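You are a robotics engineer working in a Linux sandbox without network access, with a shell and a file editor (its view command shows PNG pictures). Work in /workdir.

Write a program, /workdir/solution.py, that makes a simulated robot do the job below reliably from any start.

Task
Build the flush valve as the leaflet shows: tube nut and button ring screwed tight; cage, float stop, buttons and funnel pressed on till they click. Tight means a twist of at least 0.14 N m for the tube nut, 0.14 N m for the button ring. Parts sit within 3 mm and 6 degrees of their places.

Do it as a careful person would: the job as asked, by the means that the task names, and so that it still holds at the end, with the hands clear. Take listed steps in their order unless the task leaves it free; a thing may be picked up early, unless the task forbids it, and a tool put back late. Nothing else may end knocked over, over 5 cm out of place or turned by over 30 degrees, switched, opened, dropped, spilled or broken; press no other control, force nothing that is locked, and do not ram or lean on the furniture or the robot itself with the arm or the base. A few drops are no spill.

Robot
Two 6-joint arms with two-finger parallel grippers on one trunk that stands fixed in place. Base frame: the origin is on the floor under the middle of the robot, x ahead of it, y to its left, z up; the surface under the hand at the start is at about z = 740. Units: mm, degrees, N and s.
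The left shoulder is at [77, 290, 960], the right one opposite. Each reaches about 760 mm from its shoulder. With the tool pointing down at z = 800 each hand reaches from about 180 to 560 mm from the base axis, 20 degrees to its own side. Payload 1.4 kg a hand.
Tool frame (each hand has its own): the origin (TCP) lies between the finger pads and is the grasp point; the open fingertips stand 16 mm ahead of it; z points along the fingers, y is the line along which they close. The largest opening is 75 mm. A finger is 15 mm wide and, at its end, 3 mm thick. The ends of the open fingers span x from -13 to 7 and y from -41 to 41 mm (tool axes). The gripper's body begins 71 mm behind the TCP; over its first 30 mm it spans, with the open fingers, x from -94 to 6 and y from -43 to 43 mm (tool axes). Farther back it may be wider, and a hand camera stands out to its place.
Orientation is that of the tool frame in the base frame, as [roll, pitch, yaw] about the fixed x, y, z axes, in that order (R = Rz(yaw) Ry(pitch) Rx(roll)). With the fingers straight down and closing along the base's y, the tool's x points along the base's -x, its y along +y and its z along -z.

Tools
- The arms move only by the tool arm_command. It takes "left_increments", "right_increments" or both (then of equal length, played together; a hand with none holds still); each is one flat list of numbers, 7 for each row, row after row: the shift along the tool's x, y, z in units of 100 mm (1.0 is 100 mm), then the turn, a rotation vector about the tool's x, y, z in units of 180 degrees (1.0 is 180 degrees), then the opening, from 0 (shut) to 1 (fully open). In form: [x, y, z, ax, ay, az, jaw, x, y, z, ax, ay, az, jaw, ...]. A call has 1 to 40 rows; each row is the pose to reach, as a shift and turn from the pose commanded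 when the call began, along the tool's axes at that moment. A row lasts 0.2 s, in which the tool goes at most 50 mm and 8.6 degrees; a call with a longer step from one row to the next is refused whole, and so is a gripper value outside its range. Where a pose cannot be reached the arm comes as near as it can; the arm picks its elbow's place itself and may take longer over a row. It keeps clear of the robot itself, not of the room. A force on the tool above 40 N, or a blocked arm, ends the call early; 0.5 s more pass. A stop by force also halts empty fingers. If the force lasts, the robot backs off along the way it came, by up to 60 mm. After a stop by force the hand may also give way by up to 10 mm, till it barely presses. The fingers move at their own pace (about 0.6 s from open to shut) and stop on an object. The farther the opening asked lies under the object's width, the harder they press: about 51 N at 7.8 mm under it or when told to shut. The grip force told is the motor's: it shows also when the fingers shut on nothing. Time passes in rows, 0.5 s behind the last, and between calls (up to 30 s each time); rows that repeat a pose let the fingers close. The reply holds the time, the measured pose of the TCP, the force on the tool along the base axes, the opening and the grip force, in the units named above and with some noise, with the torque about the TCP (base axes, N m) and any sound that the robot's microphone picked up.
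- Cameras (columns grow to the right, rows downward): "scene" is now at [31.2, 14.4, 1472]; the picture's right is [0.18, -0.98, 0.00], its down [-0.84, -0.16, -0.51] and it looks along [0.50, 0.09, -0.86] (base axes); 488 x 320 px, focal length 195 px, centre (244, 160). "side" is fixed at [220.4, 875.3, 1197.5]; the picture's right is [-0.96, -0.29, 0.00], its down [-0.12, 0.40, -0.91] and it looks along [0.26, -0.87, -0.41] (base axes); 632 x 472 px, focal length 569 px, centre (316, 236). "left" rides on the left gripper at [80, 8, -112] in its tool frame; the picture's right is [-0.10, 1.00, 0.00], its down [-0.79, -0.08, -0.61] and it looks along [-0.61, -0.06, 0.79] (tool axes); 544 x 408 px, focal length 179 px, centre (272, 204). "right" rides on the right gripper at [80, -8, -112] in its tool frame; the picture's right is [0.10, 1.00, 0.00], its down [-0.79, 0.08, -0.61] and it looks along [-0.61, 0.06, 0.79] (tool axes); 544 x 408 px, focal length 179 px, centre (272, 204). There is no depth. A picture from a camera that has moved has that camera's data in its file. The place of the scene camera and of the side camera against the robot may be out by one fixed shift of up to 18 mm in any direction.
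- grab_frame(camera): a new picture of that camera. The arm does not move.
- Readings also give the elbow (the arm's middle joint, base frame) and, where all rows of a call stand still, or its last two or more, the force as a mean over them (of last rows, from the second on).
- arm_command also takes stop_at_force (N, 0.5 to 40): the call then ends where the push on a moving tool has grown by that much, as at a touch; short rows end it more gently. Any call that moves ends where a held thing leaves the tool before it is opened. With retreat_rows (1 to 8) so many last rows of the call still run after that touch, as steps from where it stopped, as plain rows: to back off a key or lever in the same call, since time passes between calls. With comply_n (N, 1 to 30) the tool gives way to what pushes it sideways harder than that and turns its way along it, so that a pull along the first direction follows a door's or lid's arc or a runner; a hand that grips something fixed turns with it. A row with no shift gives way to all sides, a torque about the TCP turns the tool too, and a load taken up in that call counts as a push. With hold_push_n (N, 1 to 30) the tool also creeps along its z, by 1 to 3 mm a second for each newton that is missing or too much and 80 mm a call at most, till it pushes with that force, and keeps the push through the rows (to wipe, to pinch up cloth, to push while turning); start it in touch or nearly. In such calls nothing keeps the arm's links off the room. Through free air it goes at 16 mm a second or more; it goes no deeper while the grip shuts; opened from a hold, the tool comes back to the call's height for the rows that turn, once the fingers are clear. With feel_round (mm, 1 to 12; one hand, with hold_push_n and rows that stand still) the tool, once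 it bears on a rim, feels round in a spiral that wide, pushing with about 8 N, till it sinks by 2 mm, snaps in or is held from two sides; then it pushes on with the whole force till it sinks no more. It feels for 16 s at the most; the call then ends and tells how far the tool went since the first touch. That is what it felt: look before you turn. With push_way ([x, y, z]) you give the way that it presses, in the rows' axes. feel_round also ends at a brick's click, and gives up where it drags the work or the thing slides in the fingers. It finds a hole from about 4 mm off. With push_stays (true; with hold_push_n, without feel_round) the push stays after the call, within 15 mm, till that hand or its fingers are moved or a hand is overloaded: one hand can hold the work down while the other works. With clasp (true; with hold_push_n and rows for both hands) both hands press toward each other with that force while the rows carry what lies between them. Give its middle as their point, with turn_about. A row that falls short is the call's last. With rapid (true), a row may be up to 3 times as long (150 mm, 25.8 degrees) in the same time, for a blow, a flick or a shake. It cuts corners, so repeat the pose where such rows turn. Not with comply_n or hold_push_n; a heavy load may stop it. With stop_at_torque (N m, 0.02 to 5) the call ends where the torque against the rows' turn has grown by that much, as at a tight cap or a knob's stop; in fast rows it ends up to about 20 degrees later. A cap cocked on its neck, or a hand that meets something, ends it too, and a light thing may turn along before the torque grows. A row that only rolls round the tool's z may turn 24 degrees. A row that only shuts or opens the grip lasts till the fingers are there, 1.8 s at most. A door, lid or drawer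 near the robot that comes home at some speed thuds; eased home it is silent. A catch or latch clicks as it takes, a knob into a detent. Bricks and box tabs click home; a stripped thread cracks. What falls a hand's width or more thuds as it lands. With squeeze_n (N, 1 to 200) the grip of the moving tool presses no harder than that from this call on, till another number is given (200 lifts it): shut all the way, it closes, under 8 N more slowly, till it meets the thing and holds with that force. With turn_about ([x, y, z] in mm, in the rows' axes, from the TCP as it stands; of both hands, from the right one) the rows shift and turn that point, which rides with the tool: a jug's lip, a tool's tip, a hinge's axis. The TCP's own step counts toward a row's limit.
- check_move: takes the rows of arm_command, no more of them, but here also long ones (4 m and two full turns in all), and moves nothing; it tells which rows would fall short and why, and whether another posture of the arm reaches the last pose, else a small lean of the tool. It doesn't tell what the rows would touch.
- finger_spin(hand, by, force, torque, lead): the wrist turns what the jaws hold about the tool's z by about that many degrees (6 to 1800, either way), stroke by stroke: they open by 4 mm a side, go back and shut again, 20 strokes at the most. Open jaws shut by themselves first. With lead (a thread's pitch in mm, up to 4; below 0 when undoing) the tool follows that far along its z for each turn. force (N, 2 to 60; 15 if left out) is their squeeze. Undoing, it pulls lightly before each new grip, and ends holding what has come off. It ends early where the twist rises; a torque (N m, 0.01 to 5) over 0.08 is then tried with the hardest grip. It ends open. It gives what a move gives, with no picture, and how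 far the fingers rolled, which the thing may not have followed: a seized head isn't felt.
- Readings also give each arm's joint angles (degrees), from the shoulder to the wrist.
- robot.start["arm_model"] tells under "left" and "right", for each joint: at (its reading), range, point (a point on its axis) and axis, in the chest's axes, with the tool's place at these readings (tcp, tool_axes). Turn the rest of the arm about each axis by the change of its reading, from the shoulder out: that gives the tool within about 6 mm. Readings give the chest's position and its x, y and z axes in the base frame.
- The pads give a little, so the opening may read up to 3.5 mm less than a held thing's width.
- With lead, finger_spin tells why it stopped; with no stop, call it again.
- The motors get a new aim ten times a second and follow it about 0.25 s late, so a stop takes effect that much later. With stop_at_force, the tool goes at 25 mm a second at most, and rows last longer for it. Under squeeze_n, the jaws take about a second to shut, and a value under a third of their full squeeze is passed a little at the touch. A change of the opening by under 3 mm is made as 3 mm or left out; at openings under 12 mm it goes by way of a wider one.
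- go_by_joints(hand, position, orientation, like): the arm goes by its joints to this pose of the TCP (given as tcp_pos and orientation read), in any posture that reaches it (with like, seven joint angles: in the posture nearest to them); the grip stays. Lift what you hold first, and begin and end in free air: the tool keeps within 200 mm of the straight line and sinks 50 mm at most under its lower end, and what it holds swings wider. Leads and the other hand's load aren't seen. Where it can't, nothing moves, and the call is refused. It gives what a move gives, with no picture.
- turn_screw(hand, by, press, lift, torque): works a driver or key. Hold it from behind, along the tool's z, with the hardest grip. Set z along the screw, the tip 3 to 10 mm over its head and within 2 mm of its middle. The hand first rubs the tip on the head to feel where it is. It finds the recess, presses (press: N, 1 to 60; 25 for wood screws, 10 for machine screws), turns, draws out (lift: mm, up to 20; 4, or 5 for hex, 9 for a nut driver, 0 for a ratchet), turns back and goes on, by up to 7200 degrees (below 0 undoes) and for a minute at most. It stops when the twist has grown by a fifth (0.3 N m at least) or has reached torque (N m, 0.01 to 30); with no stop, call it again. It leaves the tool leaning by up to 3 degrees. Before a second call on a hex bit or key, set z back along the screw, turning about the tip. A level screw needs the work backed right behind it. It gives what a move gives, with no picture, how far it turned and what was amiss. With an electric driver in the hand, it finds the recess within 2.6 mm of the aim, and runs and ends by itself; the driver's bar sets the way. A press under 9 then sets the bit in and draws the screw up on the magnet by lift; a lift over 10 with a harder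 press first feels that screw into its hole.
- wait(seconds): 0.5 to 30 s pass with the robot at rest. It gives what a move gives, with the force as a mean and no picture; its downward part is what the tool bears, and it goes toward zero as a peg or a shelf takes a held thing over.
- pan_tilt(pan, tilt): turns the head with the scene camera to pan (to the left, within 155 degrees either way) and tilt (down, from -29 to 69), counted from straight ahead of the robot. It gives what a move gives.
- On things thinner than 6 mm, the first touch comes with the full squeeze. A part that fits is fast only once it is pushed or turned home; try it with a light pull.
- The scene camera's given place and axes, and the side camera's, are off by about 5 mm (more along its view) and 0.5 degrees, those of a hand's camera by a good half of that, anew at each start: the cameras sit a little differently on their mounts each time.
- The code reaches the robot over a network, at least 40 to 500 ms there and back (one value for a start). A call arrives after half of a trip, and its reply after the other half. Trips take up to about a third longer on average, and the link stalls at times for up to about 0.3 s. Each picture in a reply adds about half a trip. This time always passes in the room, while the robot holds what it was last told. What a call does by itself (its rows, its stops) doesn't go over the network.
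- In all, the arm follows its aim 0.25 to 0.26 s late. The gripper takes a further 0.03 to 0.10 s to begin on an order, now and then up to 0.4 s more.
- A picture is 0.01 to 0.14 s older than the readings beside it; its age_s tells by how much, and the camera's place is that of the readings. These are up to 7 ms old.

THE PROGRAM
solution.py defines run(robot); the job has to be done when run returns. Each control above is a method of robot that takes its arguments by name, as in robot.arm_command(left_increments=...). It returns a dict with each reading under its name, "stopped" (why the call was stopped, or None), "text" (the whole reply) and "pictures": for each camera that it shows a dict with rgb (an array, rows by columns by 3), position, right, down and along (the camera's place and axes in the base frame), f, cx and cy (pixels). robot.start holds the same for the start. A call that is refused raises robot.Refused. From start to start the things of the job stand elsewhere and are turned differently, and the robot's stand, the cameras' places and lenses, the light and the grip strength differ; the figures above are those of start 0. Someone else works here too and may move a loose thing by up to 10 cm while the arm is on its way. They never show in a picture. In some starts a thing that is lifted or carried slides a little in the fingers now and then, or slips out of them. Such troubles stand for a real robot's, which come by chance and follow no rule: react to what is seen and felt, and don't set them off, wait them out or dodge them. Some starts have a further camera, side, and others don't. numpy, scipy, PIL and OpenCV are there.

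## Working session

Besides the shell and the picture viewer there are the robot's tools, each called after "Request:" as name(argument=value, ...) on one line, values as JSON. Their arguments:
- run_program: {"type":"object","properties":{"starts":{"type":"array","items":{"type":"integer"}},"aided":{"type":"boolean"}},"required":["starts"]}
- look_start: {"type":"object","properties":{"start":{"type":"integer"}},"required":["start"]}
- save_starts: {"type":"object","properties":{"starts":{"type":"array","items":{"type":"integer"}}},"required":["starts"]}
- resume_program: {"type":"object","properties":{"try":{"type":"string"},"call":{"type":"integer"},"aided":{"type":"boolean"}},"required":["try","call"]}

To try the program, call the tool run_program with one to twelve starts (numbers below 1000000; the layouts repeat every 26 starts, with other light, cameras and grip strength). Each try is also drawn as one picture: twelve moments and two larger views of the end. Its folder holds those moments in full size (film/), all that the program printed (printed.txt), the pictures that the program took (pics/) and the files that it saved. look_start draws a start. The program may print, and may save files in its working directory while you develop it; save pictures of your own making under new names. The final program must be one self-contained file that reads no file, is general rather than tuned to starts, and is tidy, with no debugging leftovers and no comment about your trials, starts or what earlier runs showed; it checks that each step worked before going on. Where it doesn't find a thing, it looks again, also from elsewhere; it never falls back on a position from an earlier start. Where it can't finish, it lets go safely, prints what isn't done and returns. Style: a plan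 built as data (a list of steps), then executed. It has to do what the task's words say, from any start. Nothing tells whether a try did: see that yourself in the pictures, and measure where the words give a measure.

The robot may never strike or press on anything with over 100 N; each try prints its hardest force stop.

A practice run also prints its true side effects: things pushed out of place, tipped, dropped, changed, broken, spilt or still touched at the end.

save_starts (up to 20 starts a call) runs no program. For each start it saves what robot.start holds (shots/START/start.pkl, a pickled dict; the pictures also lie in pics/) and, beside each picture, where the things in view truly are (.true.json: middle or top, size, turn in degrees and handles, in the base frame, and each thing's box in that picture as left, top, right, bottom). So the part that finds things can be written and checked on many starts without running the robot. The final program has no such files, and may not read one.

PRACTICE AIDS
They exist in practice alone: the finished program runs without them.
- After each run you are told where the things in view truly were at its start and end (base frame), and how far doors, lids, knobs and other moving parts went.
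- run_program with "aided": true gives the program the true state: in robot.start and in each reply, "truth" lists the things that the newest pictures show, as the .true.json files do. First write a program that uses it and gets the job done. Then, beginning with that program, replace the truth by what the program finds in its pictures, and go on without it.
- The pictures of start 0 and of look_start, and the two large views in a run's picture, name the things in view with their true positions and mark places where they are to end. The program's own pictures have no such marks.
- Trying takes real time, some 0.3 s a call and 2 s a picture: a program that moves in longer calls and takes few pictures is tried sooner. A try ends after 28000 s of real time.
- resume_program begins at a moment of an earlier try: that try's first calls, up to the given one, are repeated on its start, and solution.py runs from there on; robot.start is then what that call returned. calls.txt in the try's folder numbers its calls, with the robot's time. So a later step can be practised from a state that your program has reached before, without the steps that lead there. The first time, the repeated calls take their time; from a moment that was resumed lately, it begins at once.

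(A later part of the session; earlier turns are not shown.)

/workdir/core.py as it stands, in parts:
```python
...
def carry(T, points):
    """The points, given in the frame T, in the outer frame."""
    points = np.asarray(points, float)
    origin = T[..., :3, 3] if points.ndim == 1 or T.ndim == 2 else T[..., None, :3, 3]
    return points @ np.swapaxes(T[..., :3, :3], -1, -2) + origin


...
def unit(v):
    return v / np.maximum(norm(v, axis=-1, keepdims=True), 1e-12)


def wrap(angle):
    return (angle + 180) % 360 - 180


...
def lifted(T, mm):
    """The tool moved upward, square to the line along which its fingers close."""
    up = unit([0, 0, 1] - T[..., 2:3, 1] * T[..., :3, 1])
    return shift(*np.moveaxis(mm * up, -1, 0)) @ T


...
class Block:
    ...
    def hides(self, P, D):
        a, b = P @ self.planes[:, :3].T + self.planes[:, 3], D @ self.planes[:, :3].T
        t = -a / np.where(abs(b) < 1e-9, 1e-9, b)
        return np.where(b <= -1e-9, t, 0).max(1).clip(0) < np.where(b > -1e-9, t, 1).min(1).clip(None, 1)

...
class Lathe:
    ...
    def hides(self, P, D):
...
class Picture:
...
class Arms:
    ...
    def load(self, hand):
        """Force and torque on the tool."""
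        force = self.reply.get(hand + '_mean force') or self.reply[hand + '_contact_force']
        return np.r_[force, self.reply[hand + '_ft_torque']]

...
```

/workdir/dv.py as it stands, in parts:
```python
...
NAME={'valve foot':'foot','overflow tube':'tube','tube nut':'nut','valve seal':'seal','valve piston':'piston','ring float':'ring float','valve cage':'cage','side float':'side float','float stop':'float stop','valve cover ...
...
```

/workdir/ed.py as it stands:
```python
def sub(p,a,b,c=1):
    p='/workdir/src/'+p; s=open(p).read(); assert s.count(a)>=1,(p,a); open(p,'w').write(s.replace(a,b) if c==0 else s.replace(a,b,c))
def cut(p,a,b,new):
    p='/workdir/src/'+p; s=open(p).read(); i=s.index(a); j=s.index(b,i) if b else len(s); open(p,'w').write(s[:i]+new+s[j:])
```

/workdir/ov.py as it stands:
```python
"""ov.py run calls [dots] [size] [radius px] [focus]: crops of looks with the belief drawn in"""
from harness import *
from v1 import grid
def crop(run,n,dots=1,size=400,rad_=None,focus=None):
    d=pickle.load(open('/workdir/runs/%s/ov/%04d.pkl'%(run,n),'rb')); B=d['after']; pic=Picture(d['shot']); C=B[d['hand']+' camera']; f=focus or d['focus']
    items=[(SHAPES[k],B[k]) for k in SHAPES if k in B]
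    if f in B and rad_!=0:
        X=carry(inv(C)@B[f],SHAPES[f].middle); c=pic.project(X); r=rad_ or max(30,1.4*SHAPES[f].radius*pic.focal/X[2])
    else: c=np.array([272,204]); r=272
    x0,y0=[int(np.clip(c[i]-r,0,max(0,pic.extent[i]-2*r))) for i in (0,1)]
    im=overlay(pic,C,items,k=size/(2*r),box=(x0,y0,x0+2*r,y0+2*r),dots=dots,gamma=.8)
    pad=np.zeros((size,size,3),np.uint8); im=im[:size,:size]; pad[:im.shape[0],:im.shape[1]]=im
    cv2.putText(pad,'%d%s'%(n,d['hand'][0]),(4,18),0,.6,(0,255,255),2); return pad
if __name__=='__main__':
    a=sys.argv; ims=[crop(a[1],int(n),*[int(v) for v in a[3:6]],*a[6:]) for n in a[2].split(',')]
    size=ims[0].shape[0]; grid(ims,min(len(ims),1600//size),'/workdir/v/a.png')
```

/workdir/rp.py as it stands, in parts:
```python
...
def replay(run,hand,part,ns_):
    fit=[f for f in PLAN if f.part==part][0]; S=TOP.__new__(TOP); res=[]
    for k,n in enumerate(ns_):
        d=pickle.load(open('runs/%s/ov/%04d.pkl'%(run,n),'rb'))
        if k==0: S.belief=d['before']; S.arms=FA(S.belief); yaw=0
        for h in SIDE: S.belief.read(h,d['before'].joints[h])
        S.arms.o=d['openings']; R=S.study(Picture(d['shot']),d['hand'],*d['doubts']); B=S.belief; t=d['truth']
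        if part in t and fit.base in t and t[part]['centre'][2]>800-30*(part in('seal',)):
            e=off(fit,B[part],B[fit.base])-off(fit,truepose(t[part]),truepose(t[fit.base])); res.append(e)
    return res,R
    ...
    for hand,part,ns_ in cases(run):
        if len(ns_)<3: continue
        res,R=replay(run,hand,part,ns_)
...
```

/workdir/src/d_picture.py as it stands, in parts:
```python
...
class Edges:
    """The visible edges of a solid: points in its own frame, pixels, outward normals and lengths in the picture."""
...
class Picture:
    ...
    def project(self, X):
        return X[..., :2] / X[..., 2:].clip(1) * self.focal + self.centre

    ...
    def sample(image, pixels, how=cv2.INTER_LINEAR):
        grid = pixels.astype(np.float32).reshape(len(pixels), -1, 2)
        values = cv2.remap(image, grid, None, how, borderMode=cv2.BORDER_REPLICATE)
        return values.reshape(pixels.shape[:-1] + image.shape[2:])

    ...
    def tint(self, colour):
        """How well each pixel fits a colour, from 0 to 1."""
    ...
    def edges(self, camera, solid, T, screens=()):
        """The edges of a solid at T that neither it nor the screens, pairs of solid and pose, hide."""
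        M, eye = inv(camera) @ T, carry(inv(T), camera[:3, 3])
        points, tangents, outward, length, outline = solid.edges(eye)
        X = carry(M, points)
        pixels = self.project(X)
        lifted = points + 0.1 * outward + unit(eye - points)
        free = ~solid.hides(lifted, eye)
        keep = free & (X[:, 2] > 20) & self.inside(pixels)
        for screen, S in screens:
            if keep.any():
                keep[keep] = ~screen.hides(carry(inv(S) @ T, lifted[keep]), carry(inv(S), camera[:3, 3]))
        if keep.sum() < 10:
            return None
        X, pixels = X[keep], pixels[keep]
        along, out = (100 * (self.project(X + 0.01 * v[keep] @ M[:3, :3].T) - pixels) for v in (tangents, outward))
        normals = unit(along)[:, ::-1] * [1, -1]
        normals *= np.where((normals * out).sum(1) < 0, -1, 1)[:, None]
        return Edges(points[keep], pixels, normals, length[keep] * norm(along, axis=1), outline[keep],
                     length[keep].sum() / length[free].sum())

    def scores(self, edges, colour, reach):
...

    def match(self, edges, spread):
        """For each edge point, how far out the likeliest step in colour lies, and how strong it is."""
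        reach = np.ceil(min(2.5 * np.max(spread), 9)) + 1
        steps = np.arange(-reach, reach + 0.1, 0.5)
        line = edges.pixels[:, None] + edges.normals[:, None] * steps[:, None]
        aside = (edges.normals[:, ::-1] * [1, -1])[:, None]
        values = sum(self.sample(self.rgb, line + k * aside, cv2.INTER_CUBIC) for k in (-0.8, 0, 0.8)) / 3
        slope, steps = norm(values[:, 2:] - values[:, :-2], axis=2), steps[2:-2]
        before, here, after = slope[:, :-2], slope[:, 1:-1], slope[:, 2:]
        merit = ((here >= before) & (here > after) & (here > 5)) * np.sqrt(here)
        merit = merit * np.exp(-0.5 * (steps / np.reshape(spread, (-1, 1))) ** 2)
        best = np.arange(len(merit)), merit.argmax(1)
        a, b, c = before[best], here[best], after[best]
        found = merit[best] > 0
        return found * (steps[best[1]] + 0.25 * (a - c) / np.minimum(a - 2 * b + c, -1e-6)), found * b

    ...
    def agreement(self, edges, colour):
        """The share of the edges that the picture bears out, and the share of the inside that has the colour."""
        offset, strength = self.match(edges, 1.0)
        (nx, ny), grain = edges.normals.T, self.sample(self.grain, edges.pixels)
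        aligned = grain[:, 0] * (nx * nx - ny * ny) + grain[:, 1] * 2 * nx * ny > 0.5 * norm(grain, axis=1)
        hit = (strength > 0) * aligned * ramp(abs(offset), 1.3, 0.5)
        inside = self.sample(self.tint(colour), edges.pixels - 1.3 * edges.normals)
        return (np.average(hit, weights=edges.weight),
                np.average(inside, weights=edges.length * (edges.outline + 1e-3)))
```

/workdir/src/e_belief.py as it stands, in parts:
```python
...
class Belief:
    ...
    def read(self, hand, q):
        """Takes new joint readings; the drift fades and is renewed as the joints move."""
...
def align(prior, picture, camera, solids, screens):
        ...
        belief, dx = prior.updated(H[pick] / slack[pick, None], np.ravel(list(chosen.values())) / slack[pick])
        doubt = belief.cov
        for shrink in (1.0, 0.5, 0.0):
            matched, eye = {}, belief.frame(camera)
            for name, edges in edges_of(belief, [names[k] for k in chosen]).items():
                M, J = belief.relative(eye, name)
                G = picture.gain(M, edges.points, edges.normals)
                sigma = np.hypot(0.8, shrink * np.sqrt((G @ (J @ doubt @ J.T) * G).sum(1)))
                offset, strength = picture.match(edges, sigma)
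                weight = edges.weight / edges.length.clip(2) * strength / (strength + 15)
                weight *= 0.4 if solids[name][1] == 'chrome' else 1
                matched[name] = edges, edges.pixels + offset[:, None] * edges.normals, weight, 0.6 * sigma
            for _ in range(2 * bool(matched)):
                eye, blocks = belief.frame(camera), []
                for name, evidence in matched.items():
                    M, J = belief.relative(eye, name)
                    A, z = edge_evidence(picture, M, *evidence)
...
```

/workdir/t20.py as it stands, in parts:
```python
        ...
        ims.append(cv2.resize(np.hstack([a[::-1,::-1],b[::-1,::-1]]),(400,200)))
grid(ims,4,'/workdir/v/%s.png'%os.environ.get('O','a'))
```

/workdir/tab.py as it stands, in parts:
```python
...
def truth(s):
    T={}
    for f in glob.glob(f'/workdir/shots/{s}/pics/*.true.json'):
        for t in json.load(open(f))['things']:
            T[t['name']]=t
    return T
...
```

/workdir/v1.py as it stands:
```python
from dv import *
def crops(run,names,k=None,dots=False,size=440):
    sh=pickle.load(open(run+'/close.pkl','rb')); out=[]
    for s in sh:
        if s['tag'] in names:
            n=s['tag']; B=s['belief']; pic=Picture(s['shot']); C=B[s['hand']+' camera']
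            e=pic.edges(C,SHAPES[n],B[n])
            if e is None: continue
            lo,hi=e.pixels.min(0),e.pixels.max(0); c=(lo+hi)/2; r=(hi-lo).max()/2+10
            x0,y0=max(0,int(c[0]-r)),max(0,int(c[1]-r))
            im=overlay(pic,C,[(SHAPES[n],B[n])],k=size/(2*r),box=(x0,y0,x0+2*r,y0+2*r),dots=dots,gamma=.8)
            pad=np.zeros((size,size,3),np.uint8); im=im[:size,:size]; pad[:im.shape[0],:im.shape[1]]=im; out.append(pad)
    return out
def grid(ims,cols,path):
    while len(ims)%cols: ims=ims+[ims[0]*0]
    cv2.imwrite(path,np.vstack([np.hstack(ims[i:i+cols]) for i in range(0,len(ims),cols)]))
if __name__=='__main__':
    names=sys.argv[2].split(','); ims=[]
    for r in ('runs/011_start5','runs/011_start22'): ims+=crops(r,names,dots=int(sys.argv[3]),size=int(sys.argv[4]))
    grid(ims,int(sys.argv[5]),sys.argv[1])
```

```bash
cd /workdir && python3 - <<'E'
from ed import *
sub('d_picture.py',"""        for screen, S in screens:
            if keep.any():
                keep[keep] = ~screen.hides(carry(inv(S) @ T, lifted[keep]), carry(inv(S), camera[:3, 3]))
        if keep.sum() < 10:
            return None
        X, pixels = X[keep], pixels[keep]
        along, out = (100 * (self.project(X + 0.01 * v[keep] @ M[:3, :3].T) - pixels) for v in (tangents, outward))
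        normals = unit(along)[:, ::-1] * [1, -1]
        normals *= np.where((normals * out).sum(1) < 0, -1, 1)[:, None]
        return Edges(points[keep], pixels, normals, length[keep] * norm(along, axis=1), outline[keep],
                     length[keep].sum() / length[free].sum())
""","""        along, out = (100 * (self.project(X + 0.01 * v @ M[:3, :3].T) - pixels) for v in (tangents, outward))
        normals = unit(along)[:, ::-1] * [1, -1]
        normals *= np.where((normals * out).sum(1) < 0, -1, 1)[:, None]
        beside = 2.5 * X[:, 2:] / self.focal * normals @ M[:2, :3]
        probes = (lifted + 2 * unit(eye - points))[:, None] + np.stack([beside, -beside], 1)
        for screen, S in screens:
            if keep.any():
                hidden = screen.hides(carry(inv(S) @ T, probes[keep].reshape(-1, 3)), carry(inv(S), camera[:3, 3]))
                keep[keep] = ~hidden.reshape(-1, 2).any(1)
        if keep.sum() < 10:
            return None
        return Edges(points[keep], pixels[keep], normals[keep], (length * norm(along, axis=1))[keep], outline[keep],
                     length[keep].sum() / length[free].sum())
""")
sub('d_picture.py','''"""The edges of a solid at T that neither it nor the screens, pairs of solid and pose, hide."""''','''"""The edges of a solid at T that it doesn't hide itself and that are clear of the screens (solids with poses)."""''')
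s=open('rp.py').read().replace("if len(ns_)<3: continue","if len(ns_)<3 or (run,part)==('022_start24','seal'): continue"); open('rp.py','w').write(s)
E
time python3 rp.py 022_start{7,25,11,24} > /tmp/r1.txt & sleep 3; cd /workdir; python3 - <<'E'
from ed import *
sub('d_picture.py','''    def match(self, edges, spread):
        """For each edge point, how far out the likeliest step in colour lies, and how strong it is."""''','''    def match(self, edges, spread, colour):
        """For each edge point, how far out the likeliest step lies and how strong it is; an outline ends the colour."""''')
sub('d_picture.py','''        merit = merit * np.exp(-0.5 * (steps / np.reshape(spread, (-1, 1))) ** 2)
''','''        tint = self.sample(self.tint(colour), line)
        merit = merit * np.exp(edges.outline[:, None] * (tint[:, :-4] - tint[:, 4:])
                               - 0.5 * (steps / np.reshape(spread, (-1, 1))) ** 2)
''')
sub('d_picture.py','self.match(edges, 1.0)','self.match(edges, 1.0, colour)')
sub('e_belief.py','picture.match(edges, sigma)','picture.match(edges, sigma, solids[name][1])')
E
python3 rp.py 022_start{7,25,11,24}; wait; cat /tmp/r1.txt
```

```text
022_start7 tube:0.3,-0.6,0.1(51) nuut:-0.0,-0.6,0.3(58) seal:0.9,0.0,-1.3(82) pion:0.7,0.9,0.4(77) riat:0.5,-1.6,-1.9(82) cage:0.5,0.4,-0.5(38) siat:1.0,-0.4,-0.6(88) flop:-0.4,0.1,0.3(92) coer:0.2,-0.1,-0.3(48) bung:-0.2,-0.6,0.8(70) 
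022_start25 tube:-0.1,-0.4,-0.5(76) nuut:1.5,-2.7,3.8(39) nuut:0.3,-0.7,0.5(66) seal:0.2,-0.7,-0.2(86) pion:-0.0,0.2,0.4(66) riat:-0.4,0.8,-1.3(81) cage:1.0,-0.2,-0.2(0) siat:0.2,-0.7,-0.3(79) flop:-0.1,-1.0,0.9(80) coer:0.6,0.4,0.3(76) bung:-0.0,0.3,0.5(71) 
022_start11 tube:-0.4,-0.0,0.1(96) nuut:-0.5,-0.2,1.0(43) 
022_start24 tube:-0.1,-0.3,-0.3(95) nuut:0.6,0.0,0.4(67) 
rms [0.57 0.79 1.02] worst [1.1 1.1 1.7 3.1]
022_start7 tube:0.3,-0.6,0.1(51) nuut:-0.0,-0.7,0.3(60) seal:0.9,0.0,-1.2(83) pion:0.7,0.9,0.4(77) riat:0.5,-1.5,-1.8(83) cage:0.5,0.4,-0.5(38) siat:0.9,-0.4,-0.4(89) flop:-0.4,0.1,0.3(91) coer:-0.0,0.0,0.1(47) bung:-0.2,-0.6,0.8(70) 
022_start25 tube:-0.2,-0.4,-0.5(76) nuut:0.2,-0.6,-0.3(67) nuut:0.3,-0.7,0.5(68) seal:0.2,-0.7,-0.2(86) pion:-0.0,0.2,0.5(66) riat:-0.4,0.8,-1.3(81) cage:1.0,-0.2,-0.2(0) siat:0.2,-0.6,-0.3(79) flop:-0.1,-1.0,0.9(79) coer:0.6,0.4,0.3(76) bung:-0.3,-0.9,0.4(62) 
022_start11 tube:-0.4,-0.0,0.1(96) nuut:0.2,1.0,0.7(46) 
022_start24 tube:-0.1,-0.3,-0.3(95) nuut:0.5,0.1,0.3(71) 
rms [0.46 0.64 0.66] worst [1.  1.  1.1 1.6]
real	0m42.182s
user	0m41.374s
sys	0m0.367s
```

```bash
cd /workdir && python3 - <<'E'
from ed import *
sub('d_picture.py','''    def match(self, edges, spread, colour):
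        """For each edge point, how far out the likeliest step lies and how strong it is; an outline ends the colour."""''','''    def match(self, edges, spread):
        """For each edge point, how far out the likeliest step in colour lies, and how strong it is."""''')
sub('d_picture.py','''        tint = self.sample(self.tint(colour), line)
        merit = merit * np.exp(edges.outline[:, None] * (tint[:, :-4] - tint[:, 4:])
                               - 0.5 * (steps / np.reshape(spread, (-1, 1))) ** 2)
''','''        merit = merit * np.exp(-0.5 * (steps / np.reshape(spread, (-1, 1))) ** 2)
''')
sub('d_picture.py','self.match(edges, 1.0, colour)','self.match(edges, 1.0)')
sub('e_belief.py','picture.match(edges, sigma, solids[name][1])','picture.match(edges, sigma)')
E
for s in 7 25; do sed -n '/> screw button/,$p' runs/022_start$s/log.txt | awk '/> twist/{n++; if(n==8) printf "\n"} /#[0-9]+ arm/ && tw && n==8 {for(i=1;i<=NF;i++) if($i=="F") printf "%s(%s,%s,%s)%d ",$2,$(i+1),$(i+2),$(i+3),100*$(i+7)} /> twist/{tw=1} /< twist/{tw=0}' ; done; echo; python3 - <<'E'
from harness import *
for s,a in((7,900),(25,880)):
  last=None;o=''
  for f in sorted(glob.glob('runs/022_start%d/ov/*.pkl'%s)):
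    n=int(f[-8:-4])
    if n<a: continue
    t=pickle.load(open(f,'rb'))['truth']
    if 'button ring' in t and 'cover' in t and t['button ring']['centre'][2]>860:
        v=(round(wrap(t['button ring']['yaw']-t['cover']['yaw'])),t['button ring']['centre'][2],t['cover']['yaw'])
        if last is None or abs(v[0]-last[0])>2: o+='#%d %s '%(n,v)
        last=v
  print(o)
E
./lg.sh 022_start7 '> press .* cage' '> leave' 100 | grep arm | cut -c1-100;  ./lg.sh 022_start25 '> press .* float stop' '> leave' 100 | grep arm | cut -c1-100; grep -B1 snap runs/022_start{7,25}/log.txt | grep -oE 'F .*' | cut -c1-100
```

```text
#1139(-0,-1,22)5 #1140(0,-1,21)-1 #1141(-1,1,20)10 #1142(-1,0,21)12 #1143(-1,1,21)16 #1144(-1,0,20)25 #1145(-0,1,21)26 #1146(0,0,20)28 #1147(-0,-0,20)26 #1148(2,-2,21)24 #1149(1,-1,21)21 #1150(0,0,21)28 #1151(-0,-1,20)28 #1152(-0,-0,22)28 #1153(0,-1,20)25 #1154(0,-0,21)26 #1155(0,-0,20)27 #1156(1,-1,21)28 #1157(3,-2,1)11 
#1193(-0,-1,20)0 #1194(-1,-2,20)3 #1195(-1,-0,21)8 #1196(-1,-1,20)16 #1197(-0,-1,19)14 #1198(2,2,21)18 #1199(-1,-0,20)25 #1200(-0,0,21)23 #1201(-1,-1,21)31 #1202(-0,-0,21)20 #1203(-1,-1,21)23 #1204(1,1,22)19 #1205(-1,0,21)22 #1206(-2,-1,21)22 #1207(-2,0,21)21 #1208(-1,1,21)26 #1209(-2,2,21)26 #1210(-2,2,22)28 #1211(1,1,0)7 
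#901 (-15, 876.0, 92.0) #934 (-164, 875.0, 90.0) #969 (46, 874.0, 91.0) #1002 (-103, 873.0, 90.0) #1032 (107, 872.0, 89.0) #1065 (-42, 872.0, 88.0) #1096 (168, 871.0, 87.0) #1131 (20, 870.0, 86.0) #1162 (-14, 870.0, -28.0) 
#953 (-100, 891.0, -100.0) #1001 (111, 875.0, -102.0) #1032 (-39, 874.0, -103.0) #1060 (172, 873.0, -104.0) #1093 (23, 872.0, -106.0) #1123 (-127, 872.0, -107.0) #1153 (85, 871.0, -109.0) #1187 (-64, 870.0, -110.0) #1215 (-101, 870.0, 137.0) 
 883.1 #740 arm r rows 1 {'squeeze_n': 200} 263.5 42.8 848.9 F -0 -0 1 M -0.0 0.0 0.0 jaw 56.8 55 
 884.5 #741 arm r rows 4 262.3 42.4 847.1 F 1 1 10 M -0.0 0.1 -0.0 jaw 56.8 55 
 885.9 #742 arm r rows 4 262.0 41.5 844.8 F 1 0 16 M -0.1 0.5 0.0 jaw 56.7 55 heard: snap
 887.5 #743 arm r rows 5 262.9 42.7 847.9 F -2 -3 -2 M 0.0 0.0 0.0 jaw 56.7 55 
1351.0 #871 arm l rows 1 {'squeeze_n': 200} 329.6 -1.1 859.3 F 1 -1 1 M 0.0 0.0 -0.0 jaw 14.8 60 
1352.7 #872 arm l rows 4 329.3 1.3 853.6 F -0 -1 9 M 0.0 -0.0 -0.0 jaw 14.8 60 
1354.3 #873 arm l rows 4 328.3 1.5 852.4 F 1 -1 16 M 0.0 0.0 -0.0 jaw 14.8 60 
1356.0 #874 arm l rows 4 328.1 1.9 850.4 F 1 -1 21 M -0.0 -0.0 -0.0 jaw 14.8 61 heard: snap
1357.9 #875 arm l rows 5 329.0 0.6 854.2 F -1 0 1 M -0.0 0.0 -0.0 jaw 14.8 60 
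F 1 1 10 M -0.07 0.10 -0.01 jaw 56.8 55  
F 1 0 16 M -0.12 0.50 0.02 jaw 56.7 55  heard: snap
F -0 1 10 M 0.00 -0.04 -0.04 jaw 14.6 56  
F -0 -1 16 M 0.00 -0.06 -0.01 jaw 14.6 56  heard: snap
F 2 2 18 M -0.02 0.08 -0.01 jaw 57.0 59  
F 1 -0 20 M 0.04 0.36 0.05 jaw 57.0 58  heard: snap
F 1 -1 16 M 0.03 0.01 -0.03 jaw 14.8 60  
F 1 -1 21 M -0.02 -0.05 -0.02 jaw 14.8 61  heard: snap
```

```bash
cd /workdir && cat > t21.py <<'E'
"""t21.py run part calls: crops round the true place, with tint"""
from harness import *
from v1 import grid
run,n=sys.argv[1:3]; ims=[]
for c in sys.argv[3].split(','):
    d=pickle.load(open('runs/%s/ov/%04d.pkl'%(run,int(c)),'rb')); pic=Picture(d['shot']); t=tab.truth(int(run.split('start')[1])%26)[{v:k for k,v in NAME.items()}[n]]
    X=carry(inv(pic.stated),t['centre']); p=pic.project(X); r=int(max(25,1.6*SHAPES[n].radius*pic.focal/max(X[2],80))); r=min(r,200)
    x0,y0=np.clip(p-r,0,pic.extent-2*r).astype(int)
    a=pic.rgb[y0:y0+2*r,x0:x0+2*r,::-1].astype(np.uint8); b=np.repeat((255*pic.tint(COLOUR[n])[y0:y0+2*r,x0:x0+2*r,None]).astype(np.uint8),3,2)
    im=cv2.resize(np.hstack([a[::-1,::-1],b[::-1,::-1]]),(400,200)); cv2.putText(im,'%s d%d r%d'%(c,norm(X),100*d['rating'].get(n,-1)),(4,18),0,.6,(0,255,255),2); ims.append(im)
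grid(ims,4,'/workdir/v/%s.png'%os.environ.get('O','a'))
E
grep -E "look|> check_ends" runs/021_start23/log.txt | sed -n '/check_ends cage/,$p' | grep -oE '#[0-9]+|cage:[0-9]+' | tr '\n' ' ' | cut -c1-700; echo; grep -E "look" runs/021_start17/log.txt | grep -oE '#[0-9]+|laon:[0-9]+' | uniq | tr '\n' ' ' | cut -c1-900; echo;  grep -E "look|> check_ends" runs/021_start0/log.txt | sed -n '/check_ends cage/,$p' | grep -oE '#[0-9]+|cage:[0-9]+|check.*' | tr '\n' ' ' | cut -c1-400
```

```text
#100 cage:63 #100 #104 #104 #107 #107 #110 #110 #112 #112 #114 #114 cage:37 #116 cage:23 #116 cage:24 #119 cage:27 #119 cage:28 #122 #122 #124 cage:30 #124 cage:32 #126 cage:31 #126 cage:30 #128 cage:30 #128 cage:31 #130 cage:26 #130 cage:26 #132 cage:27 #132 cage:27 #133 cage:0 #133 cage:0 #135 cage:31 #135 cage:41 #137 cage:24 #137 cage:27 #139 cage:17 #139 cage:13 #142 cage:20 #142 cage:25 #145 #145 #148 cage:21 #148 cage:27 #151 cage:31 #151 cage:30 #155 cage:29 #155 cage:24 #157 cage:0 #157 cage:0 #159 cage:22 #159 cage:23 #162 #162 #164 cage:19 #164 cage:10 #166 cage:12 #166 cage:11 #168 cage:33 #168 cage:21 #171 #171 #174 cage:36 #174 cage:34 #177 cage:0 #177 cage:0 #180 cage:0 #180 c

#6 #8 laon:26 #10 #13 laon:24 #13 laon:30 #16 laon:11 #16 laon:12 #18 laon:18 #18 laon:56 #21 #23 #25 laon:0 #25 laon:0 #27 #29 laon:26 #31 laon:13 #31 laon:13 #35 laon:35 #35 laon:31 #38 laon:17 #38 laon:21 #41 laon:26 #41 laon:27 #44 laon:23 #44 laon:25 #47 laon:22 #47 laon:21 #50 laon:23 #50 laon:24 #53 #56 laon:24 #56 laon:23 #59 #62 laon:21 #62 laon:19 #64 laon:43 #64 laon:42 #67 laon:22 #67 laon:25 #69 #72 laon:25 #72 laon:28 #75 #78 laon:26 #78 laon:25 #81 #83 laon:0 #83 laon:0 #86 laon:24 #86 laon:24 #88 laon:20 #88 laon:19 #92 laon:29 #92 laon:27 #94 #96 laon:18 #96 laon:23 #100 #102 laon:20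 #102 laon:17 #105 #107 laon:0 #107 laon:0 #110 laon:28 #110 laon:30 #113 laon:0 #113 laon:0 #116 #119 laon:0 #119 laon:0 #122 laon:35 #122 laon:60 #125 #129 laon:67 #129 laon:68 #129 laon:68 #129 laon:68 #129 laon:68 #129 laon:68 #133 laon:57 #133 laon:57 #136 laon:57 #136 laon:57 #139 laon:

check_ends cage #39 cage:75 #39 cage:83 #42 cage:83 #42 cage:83 #45 cage:78 #45 cage:79 check_ends nut #48 cage:52 #48 cage:53 #50 cage:54 #50 cage:56 check_ends funnel #53 cage:83 #53 cage:83 #55 #55 check_ends button ring #57 #57 #60 #60 #62 #62 check_ends tube #65 #65 #67 #67 #69 #69 #70 #70 #72 cage:41 #72 cage:41 #74 #74 #76 cage:68 #76 cage:69 check_ends small button #79 cage:45 #83 cage:52 
```

```bash
cd /workdir && python3 t21.py 021_start23 cage 100,104,107,114 && cp v/a.png v/b.png; python3 t21.py 021_start17 'large button' 18,44,64,122 && cp v/a.png v/c.png;  python3 t21.py 021_start0 cage 39,42,45,48; cp v/a.png v/d.png; python3 ov.py 021_start0 39,42,45,48 1 400 80 cage; python3 -c "
import cv2,numpy as np
cv2.imwrite('v/a.png',np.vstack([cv2.imread('v/%s.png'%k) for k in 'bcda']))"
```

```text
(no output)
```

View /workdir/v/a.png

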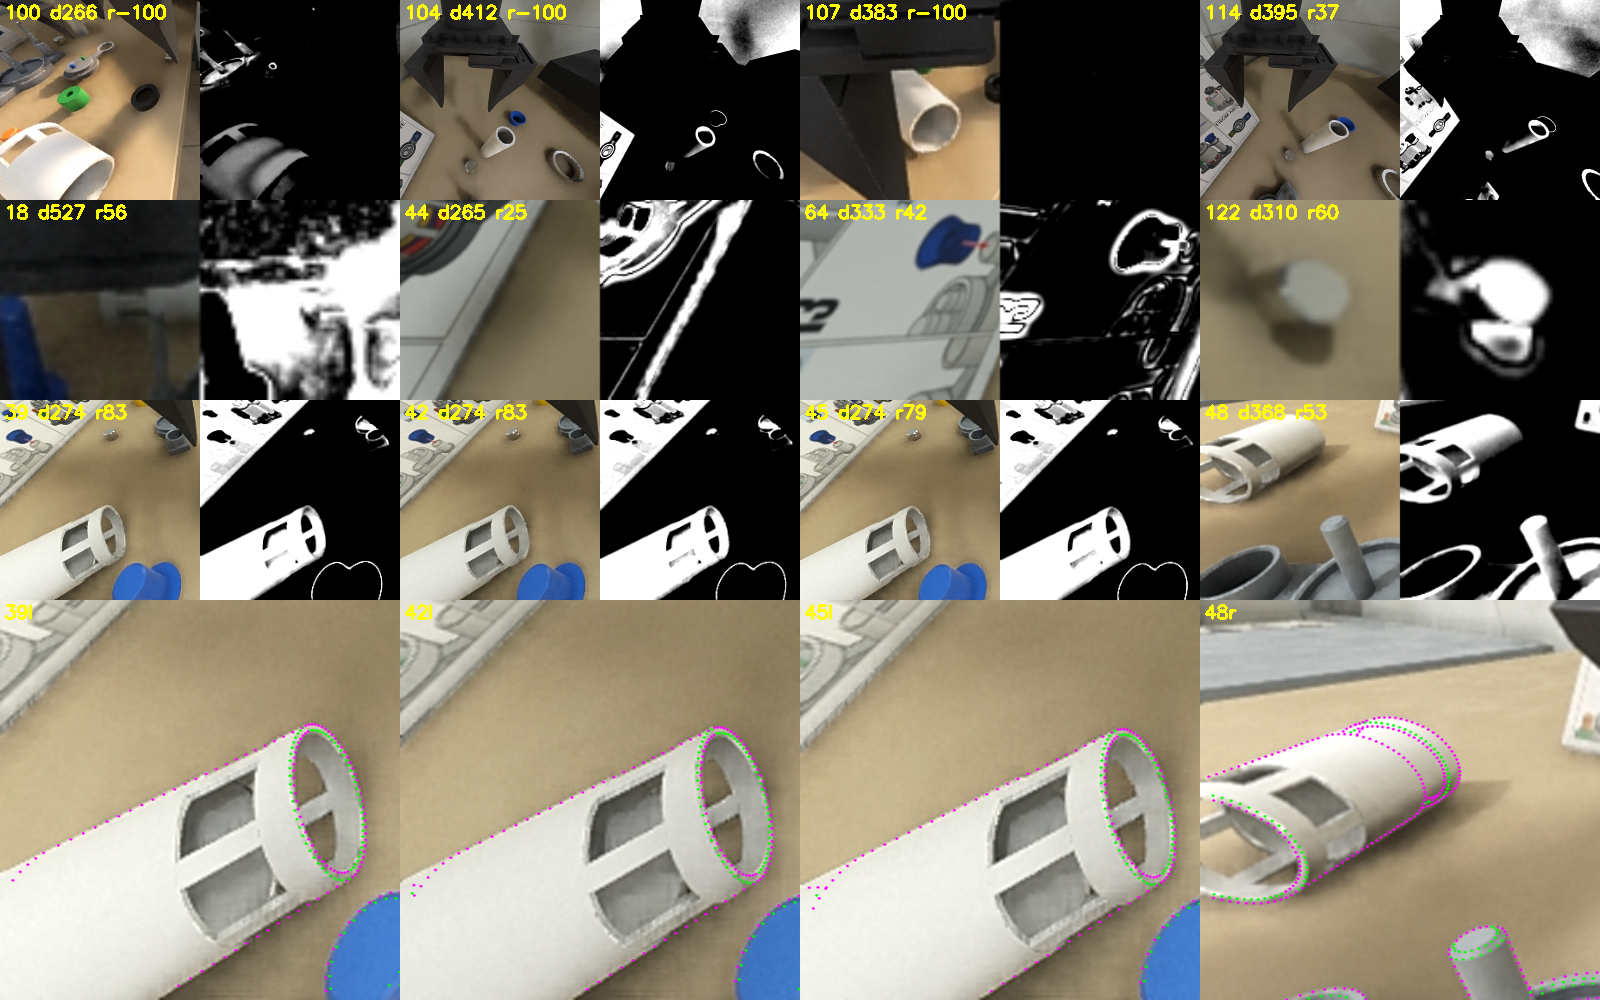

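```bash
cd /workdir
cat t19.py; sed -n '/^class Belief/,/^def edge_evidence/p' src/e_belief.py | head -150
```

```text
from harness import *
import harness
st=int(sys.argv[1]); V=len(sys.argv)>2; sh=pickle.load(open(glob.glob('runs/00[89]_start%d/shots.pkl'%st)[0],'rb'))
tr={NAME[n]:t for n,t in tab.truth(st).items() if n in NAME}
class R: start=pickle.load(open('shots/%d/start.pkl'%st,'rb'))
S=TOP(R); B=S.belief
for h in SIDE: S.calibrate(h,Picture(R.start['pictures'][h]))
head=Picture([x for x in sh if x['cam']=='scene'][0]); S.table,S.leaflet,sc=find_furniture(head)
def err(n):
    T=B[n]; TT=truepose(tr[n]); k=0 if n in KEYED else 2; a=TT[:3,k]@T[:3,k]
    return norm(carry(T,SHAPES[n].middle)[:2]-tr[n]['centre'][:2]),deg(np.arccos(np.clip(abs(a) if n in REVERSIBLE else a,-1,1)))
t0=time.process_time(); k=0
for x in sh:
    if x['cam']=='scene' or x.get('tag')!='survey': continue
    h=x['cam']; S.arms.take({**x['read'],'text':''}); pic=Picture(x); S.calibrate(h,pic); k+=1
    rating=S.discover(pic,h)
    if V: print(h[0],' '.join('%s%s:%.1f%s'%(n[:2],n[-2:],S.trust[n],('' if err(n)[0]<40 and err(n)[1]<30 else '!%d/%d'%err(n))+('(%d)'%(100*rating[n][1]) if n in rating else '')) for n in SHAPES if n in B))
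print(st,k,'pics cpu %.0f'%(time.process_time()-t0),'missing',[n for n in SHAPES if n not in B],'unsure',[(n,round(float(S.trust[n]),1)) for n in S.unsure()],'wrong',[(n,*map(int,err(n))) for n in S.parts() if err(n)[0]>25 or err(n)[1]>20],'mean err %.1f'%np.mean([err(n)[0] for n in S.parts()]))
if V or os.environ.get('E'):
    print('   off',np.median([carry(B[n],SHAPES[n].middle)[:2]-tr[n]['centre'][:2] for n in S.parts()],0))
    for h in SIDE: e=B.errors[h]; print('   ',h,'off',e[OFFSET],'give',e[GIVE],'base',e[BASE][:3],deg(e[BASE][3:]),'cam',B.local[h+' camera'][:3,3])
class Belief:
    """An iterated Kalman filter over both arms' errors and a tree of poses: cameras, parts and their parents."""

    def __init__(self, names):
        self.slot, size = {}, 0
        for name in (*SIDE, *names):
            width = len(ARM_SPREAD) if name in SIDE else 6
            self.slot[name], size = slice(size, size + width), size + width
        self.cov = np.zeros((size, size))
        self.errors, self.joints, self.local, self.parent = {}, {}, {}, {}
        for hand in SIDE:
            self.errors[hand] = ARM_USUAL
            self.cov[self.slot[hand], self.slot[hand]] = np.diag(ARM_SPREAD ** 2)

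    def __contains__(self, name):
        return name in self.local

    def read(self, hand, q):
        """Takes new joint readings; the drift fades and is renewed as the joints move."""
        moved = abs(q - self.joints.get(hand, q))
        self.joints[hand] = q
        keep = np.exp(-(moved.sum() / 300 + 0.15 * np.tanh(moved.max() / 2) ** 2))
        rows = np.arange(len(self.cov))[self.slot[hand]][DRIFT]
        self.errors[hand] = np.array(self.errors[hand])
        self.errors[hand][DRIFT] *= keep
        self.cov[rows] *= keep
        self.cov[:, rows] *= keep
        self.cov[rows, rows] += (1 - keep ** 2) * ARM_SPREAD[DRIFT] ** 2

    def base(self, hand):
        return shift(*shoulder(hand)) @ exp(self.errors[hand][BASE]) @ shift(*-shoulder(hand))

    def bend(self, hand, q):
        e = self.errors[hand]
        return e[OFFSET] + e[DRIFT] + e[GIVE] * weight_levers(*joint_screws(hand, q))

    def tool(self, hand, q):
        """Where the tool truly is at these readings."""
        return self.base(hand) @ links(hand, q + self.bend(hand, q))[-1]

    def reach(self, hand, T):
        """The readings at which the tool truly is at T."""
        q = joints_for(hand, inv(self.base(hand)) @ T)
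        return q - self.bend(hand, q - self.errors[hand][OFFSET])

    def frame(self, name):
        """A pose in the base frame, and how its small moves in its own axes hang on the state."""
        if name in SIDE:
            q = self.joints[name]
            points, axes, T = joint_screws(name, q + self.bend(name, q))
            turns = adjoint(inv(T)) @ rad(np.c_[np.cross(points, axes), axes].T)
            J = np.zeros((6, len(self.cov)))
            J[:, self.slot[name]] = np.c_[turns, turns, turns * weight_levers(points, axes, T),
                                          adjoint(inv(T) @ shift(*shoulder(name))) @ own_axes(self.base(name))]
            return self.base(name) @ T, J
        if name is None:
            return np.eye(4), np.zeros((6, len(self.cov)))
        T, J = self.frame(self.parent[name])
        J = adjoint(inv(self.local[name])) @ J
        J[:, self.slot[name]] += own_axes(self.local[name])
        return T @ self.local[name], J

    def __getitem__(self, name):
        if name in SIDE:
            return self.tool(name, self.joints[name])
        return np.eye(4) if name is None else self[self.parent[name]] @ self.local[name]

    def relative(self, seen_from, name):
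        """The pose of name in the frame of an earlier frame() result, with its Jacobian."""
        (C, JC), (T, J) = seen_from, self.frame(name)
        return inv(C) @ T, J - adjoint(inv(T) @ C) @ JC

    def put(self, name, parent, local, sigma, axes=None):
        """Starts afresh with a pose in the parent's frame."""
        self.parent[name], self.local[name] = parent, local
        self.cov[self.slot[name]] = self.cov[:, self.slot[name]] = 0
        self.loosen(name, sigma, axes)

    def loosen(self, name, sigma, axes=None):
        """Allows for an unseen move, given along the axes of a frame that is told in the parent's (default: these)."""
        A = np.eye(6) if axes is None else adjoint(shift(*-self.local[name][:3, 3]) @ axes)
        self.cov[self.slot[name], self.slot[name]] += A * sigma ** 2 @ A.T

    def attach(self, name, parent):
        """Hangs a pose on another parent without changing what is known."""
        local, J = self.relative(self.frame(parent), name)
        J = own_axes(local).T @ J
        self.cov[self.slot[name]] = J @ self.cov
        self.cov[:, self.slot[name]] = self.cov @ J.T
        self.parent[name], self.local[name] = parent, local

    def pin(self, name, misfit, sigma):
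        """Takes in that misfit(pose in the parent's frame) is zero within sigma."""
        local, sigma = self.local[name], np.asarray(sigma, float)
        H = np.zeros((len(sigma), len(self.cov)))
        H[:, self.slot[name]] = np.transpose([misfit(nudged(local, 1e-4 * e)) - misfit(local) for e in np.eye(6)]) / 1e-4
        self.become(self.updated(H / sigma[:, None], -misfit(local) / sigma)[0])

    def become(self, other):
        vars(self).update(vars(other))

    def forget(self, name):
        del self.local[name], self.parent[name]
        self.cov[self.slot[name]] = self.cov[:, self.slot[name]] = 0

    def copy(self):
        twin = copy(self)
        for key in ('cov', 'errors', 'joints', 'local', 'parent'):
            setattr(twin, key, getattr(self, key).copy())
        return twin

    def updated(self, H, z):
        """The belief after measurements z = H dx + unit noise, and the step dx to it."""
        PH = self.cov @ H.T
        K = np.linalg.solve(H @ PH + np.eye(len(z)), PH.T).T
        dx, new = K @ z, self.copy()
        new.cov = self.cov - K @ PH.T
        new.cov = (new.cov + new.cov.T) / 2
        new.errors = {hand: e + dx[self.slot[hand]] for hand, e in self.errors.items()}
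        new.local = {name: nudged(T, dx[self.slot[name]]) for name, T in self.local.items()}
        return new, dx


def edge_evidence(picture, M, edges, targets, weight, scale):
```

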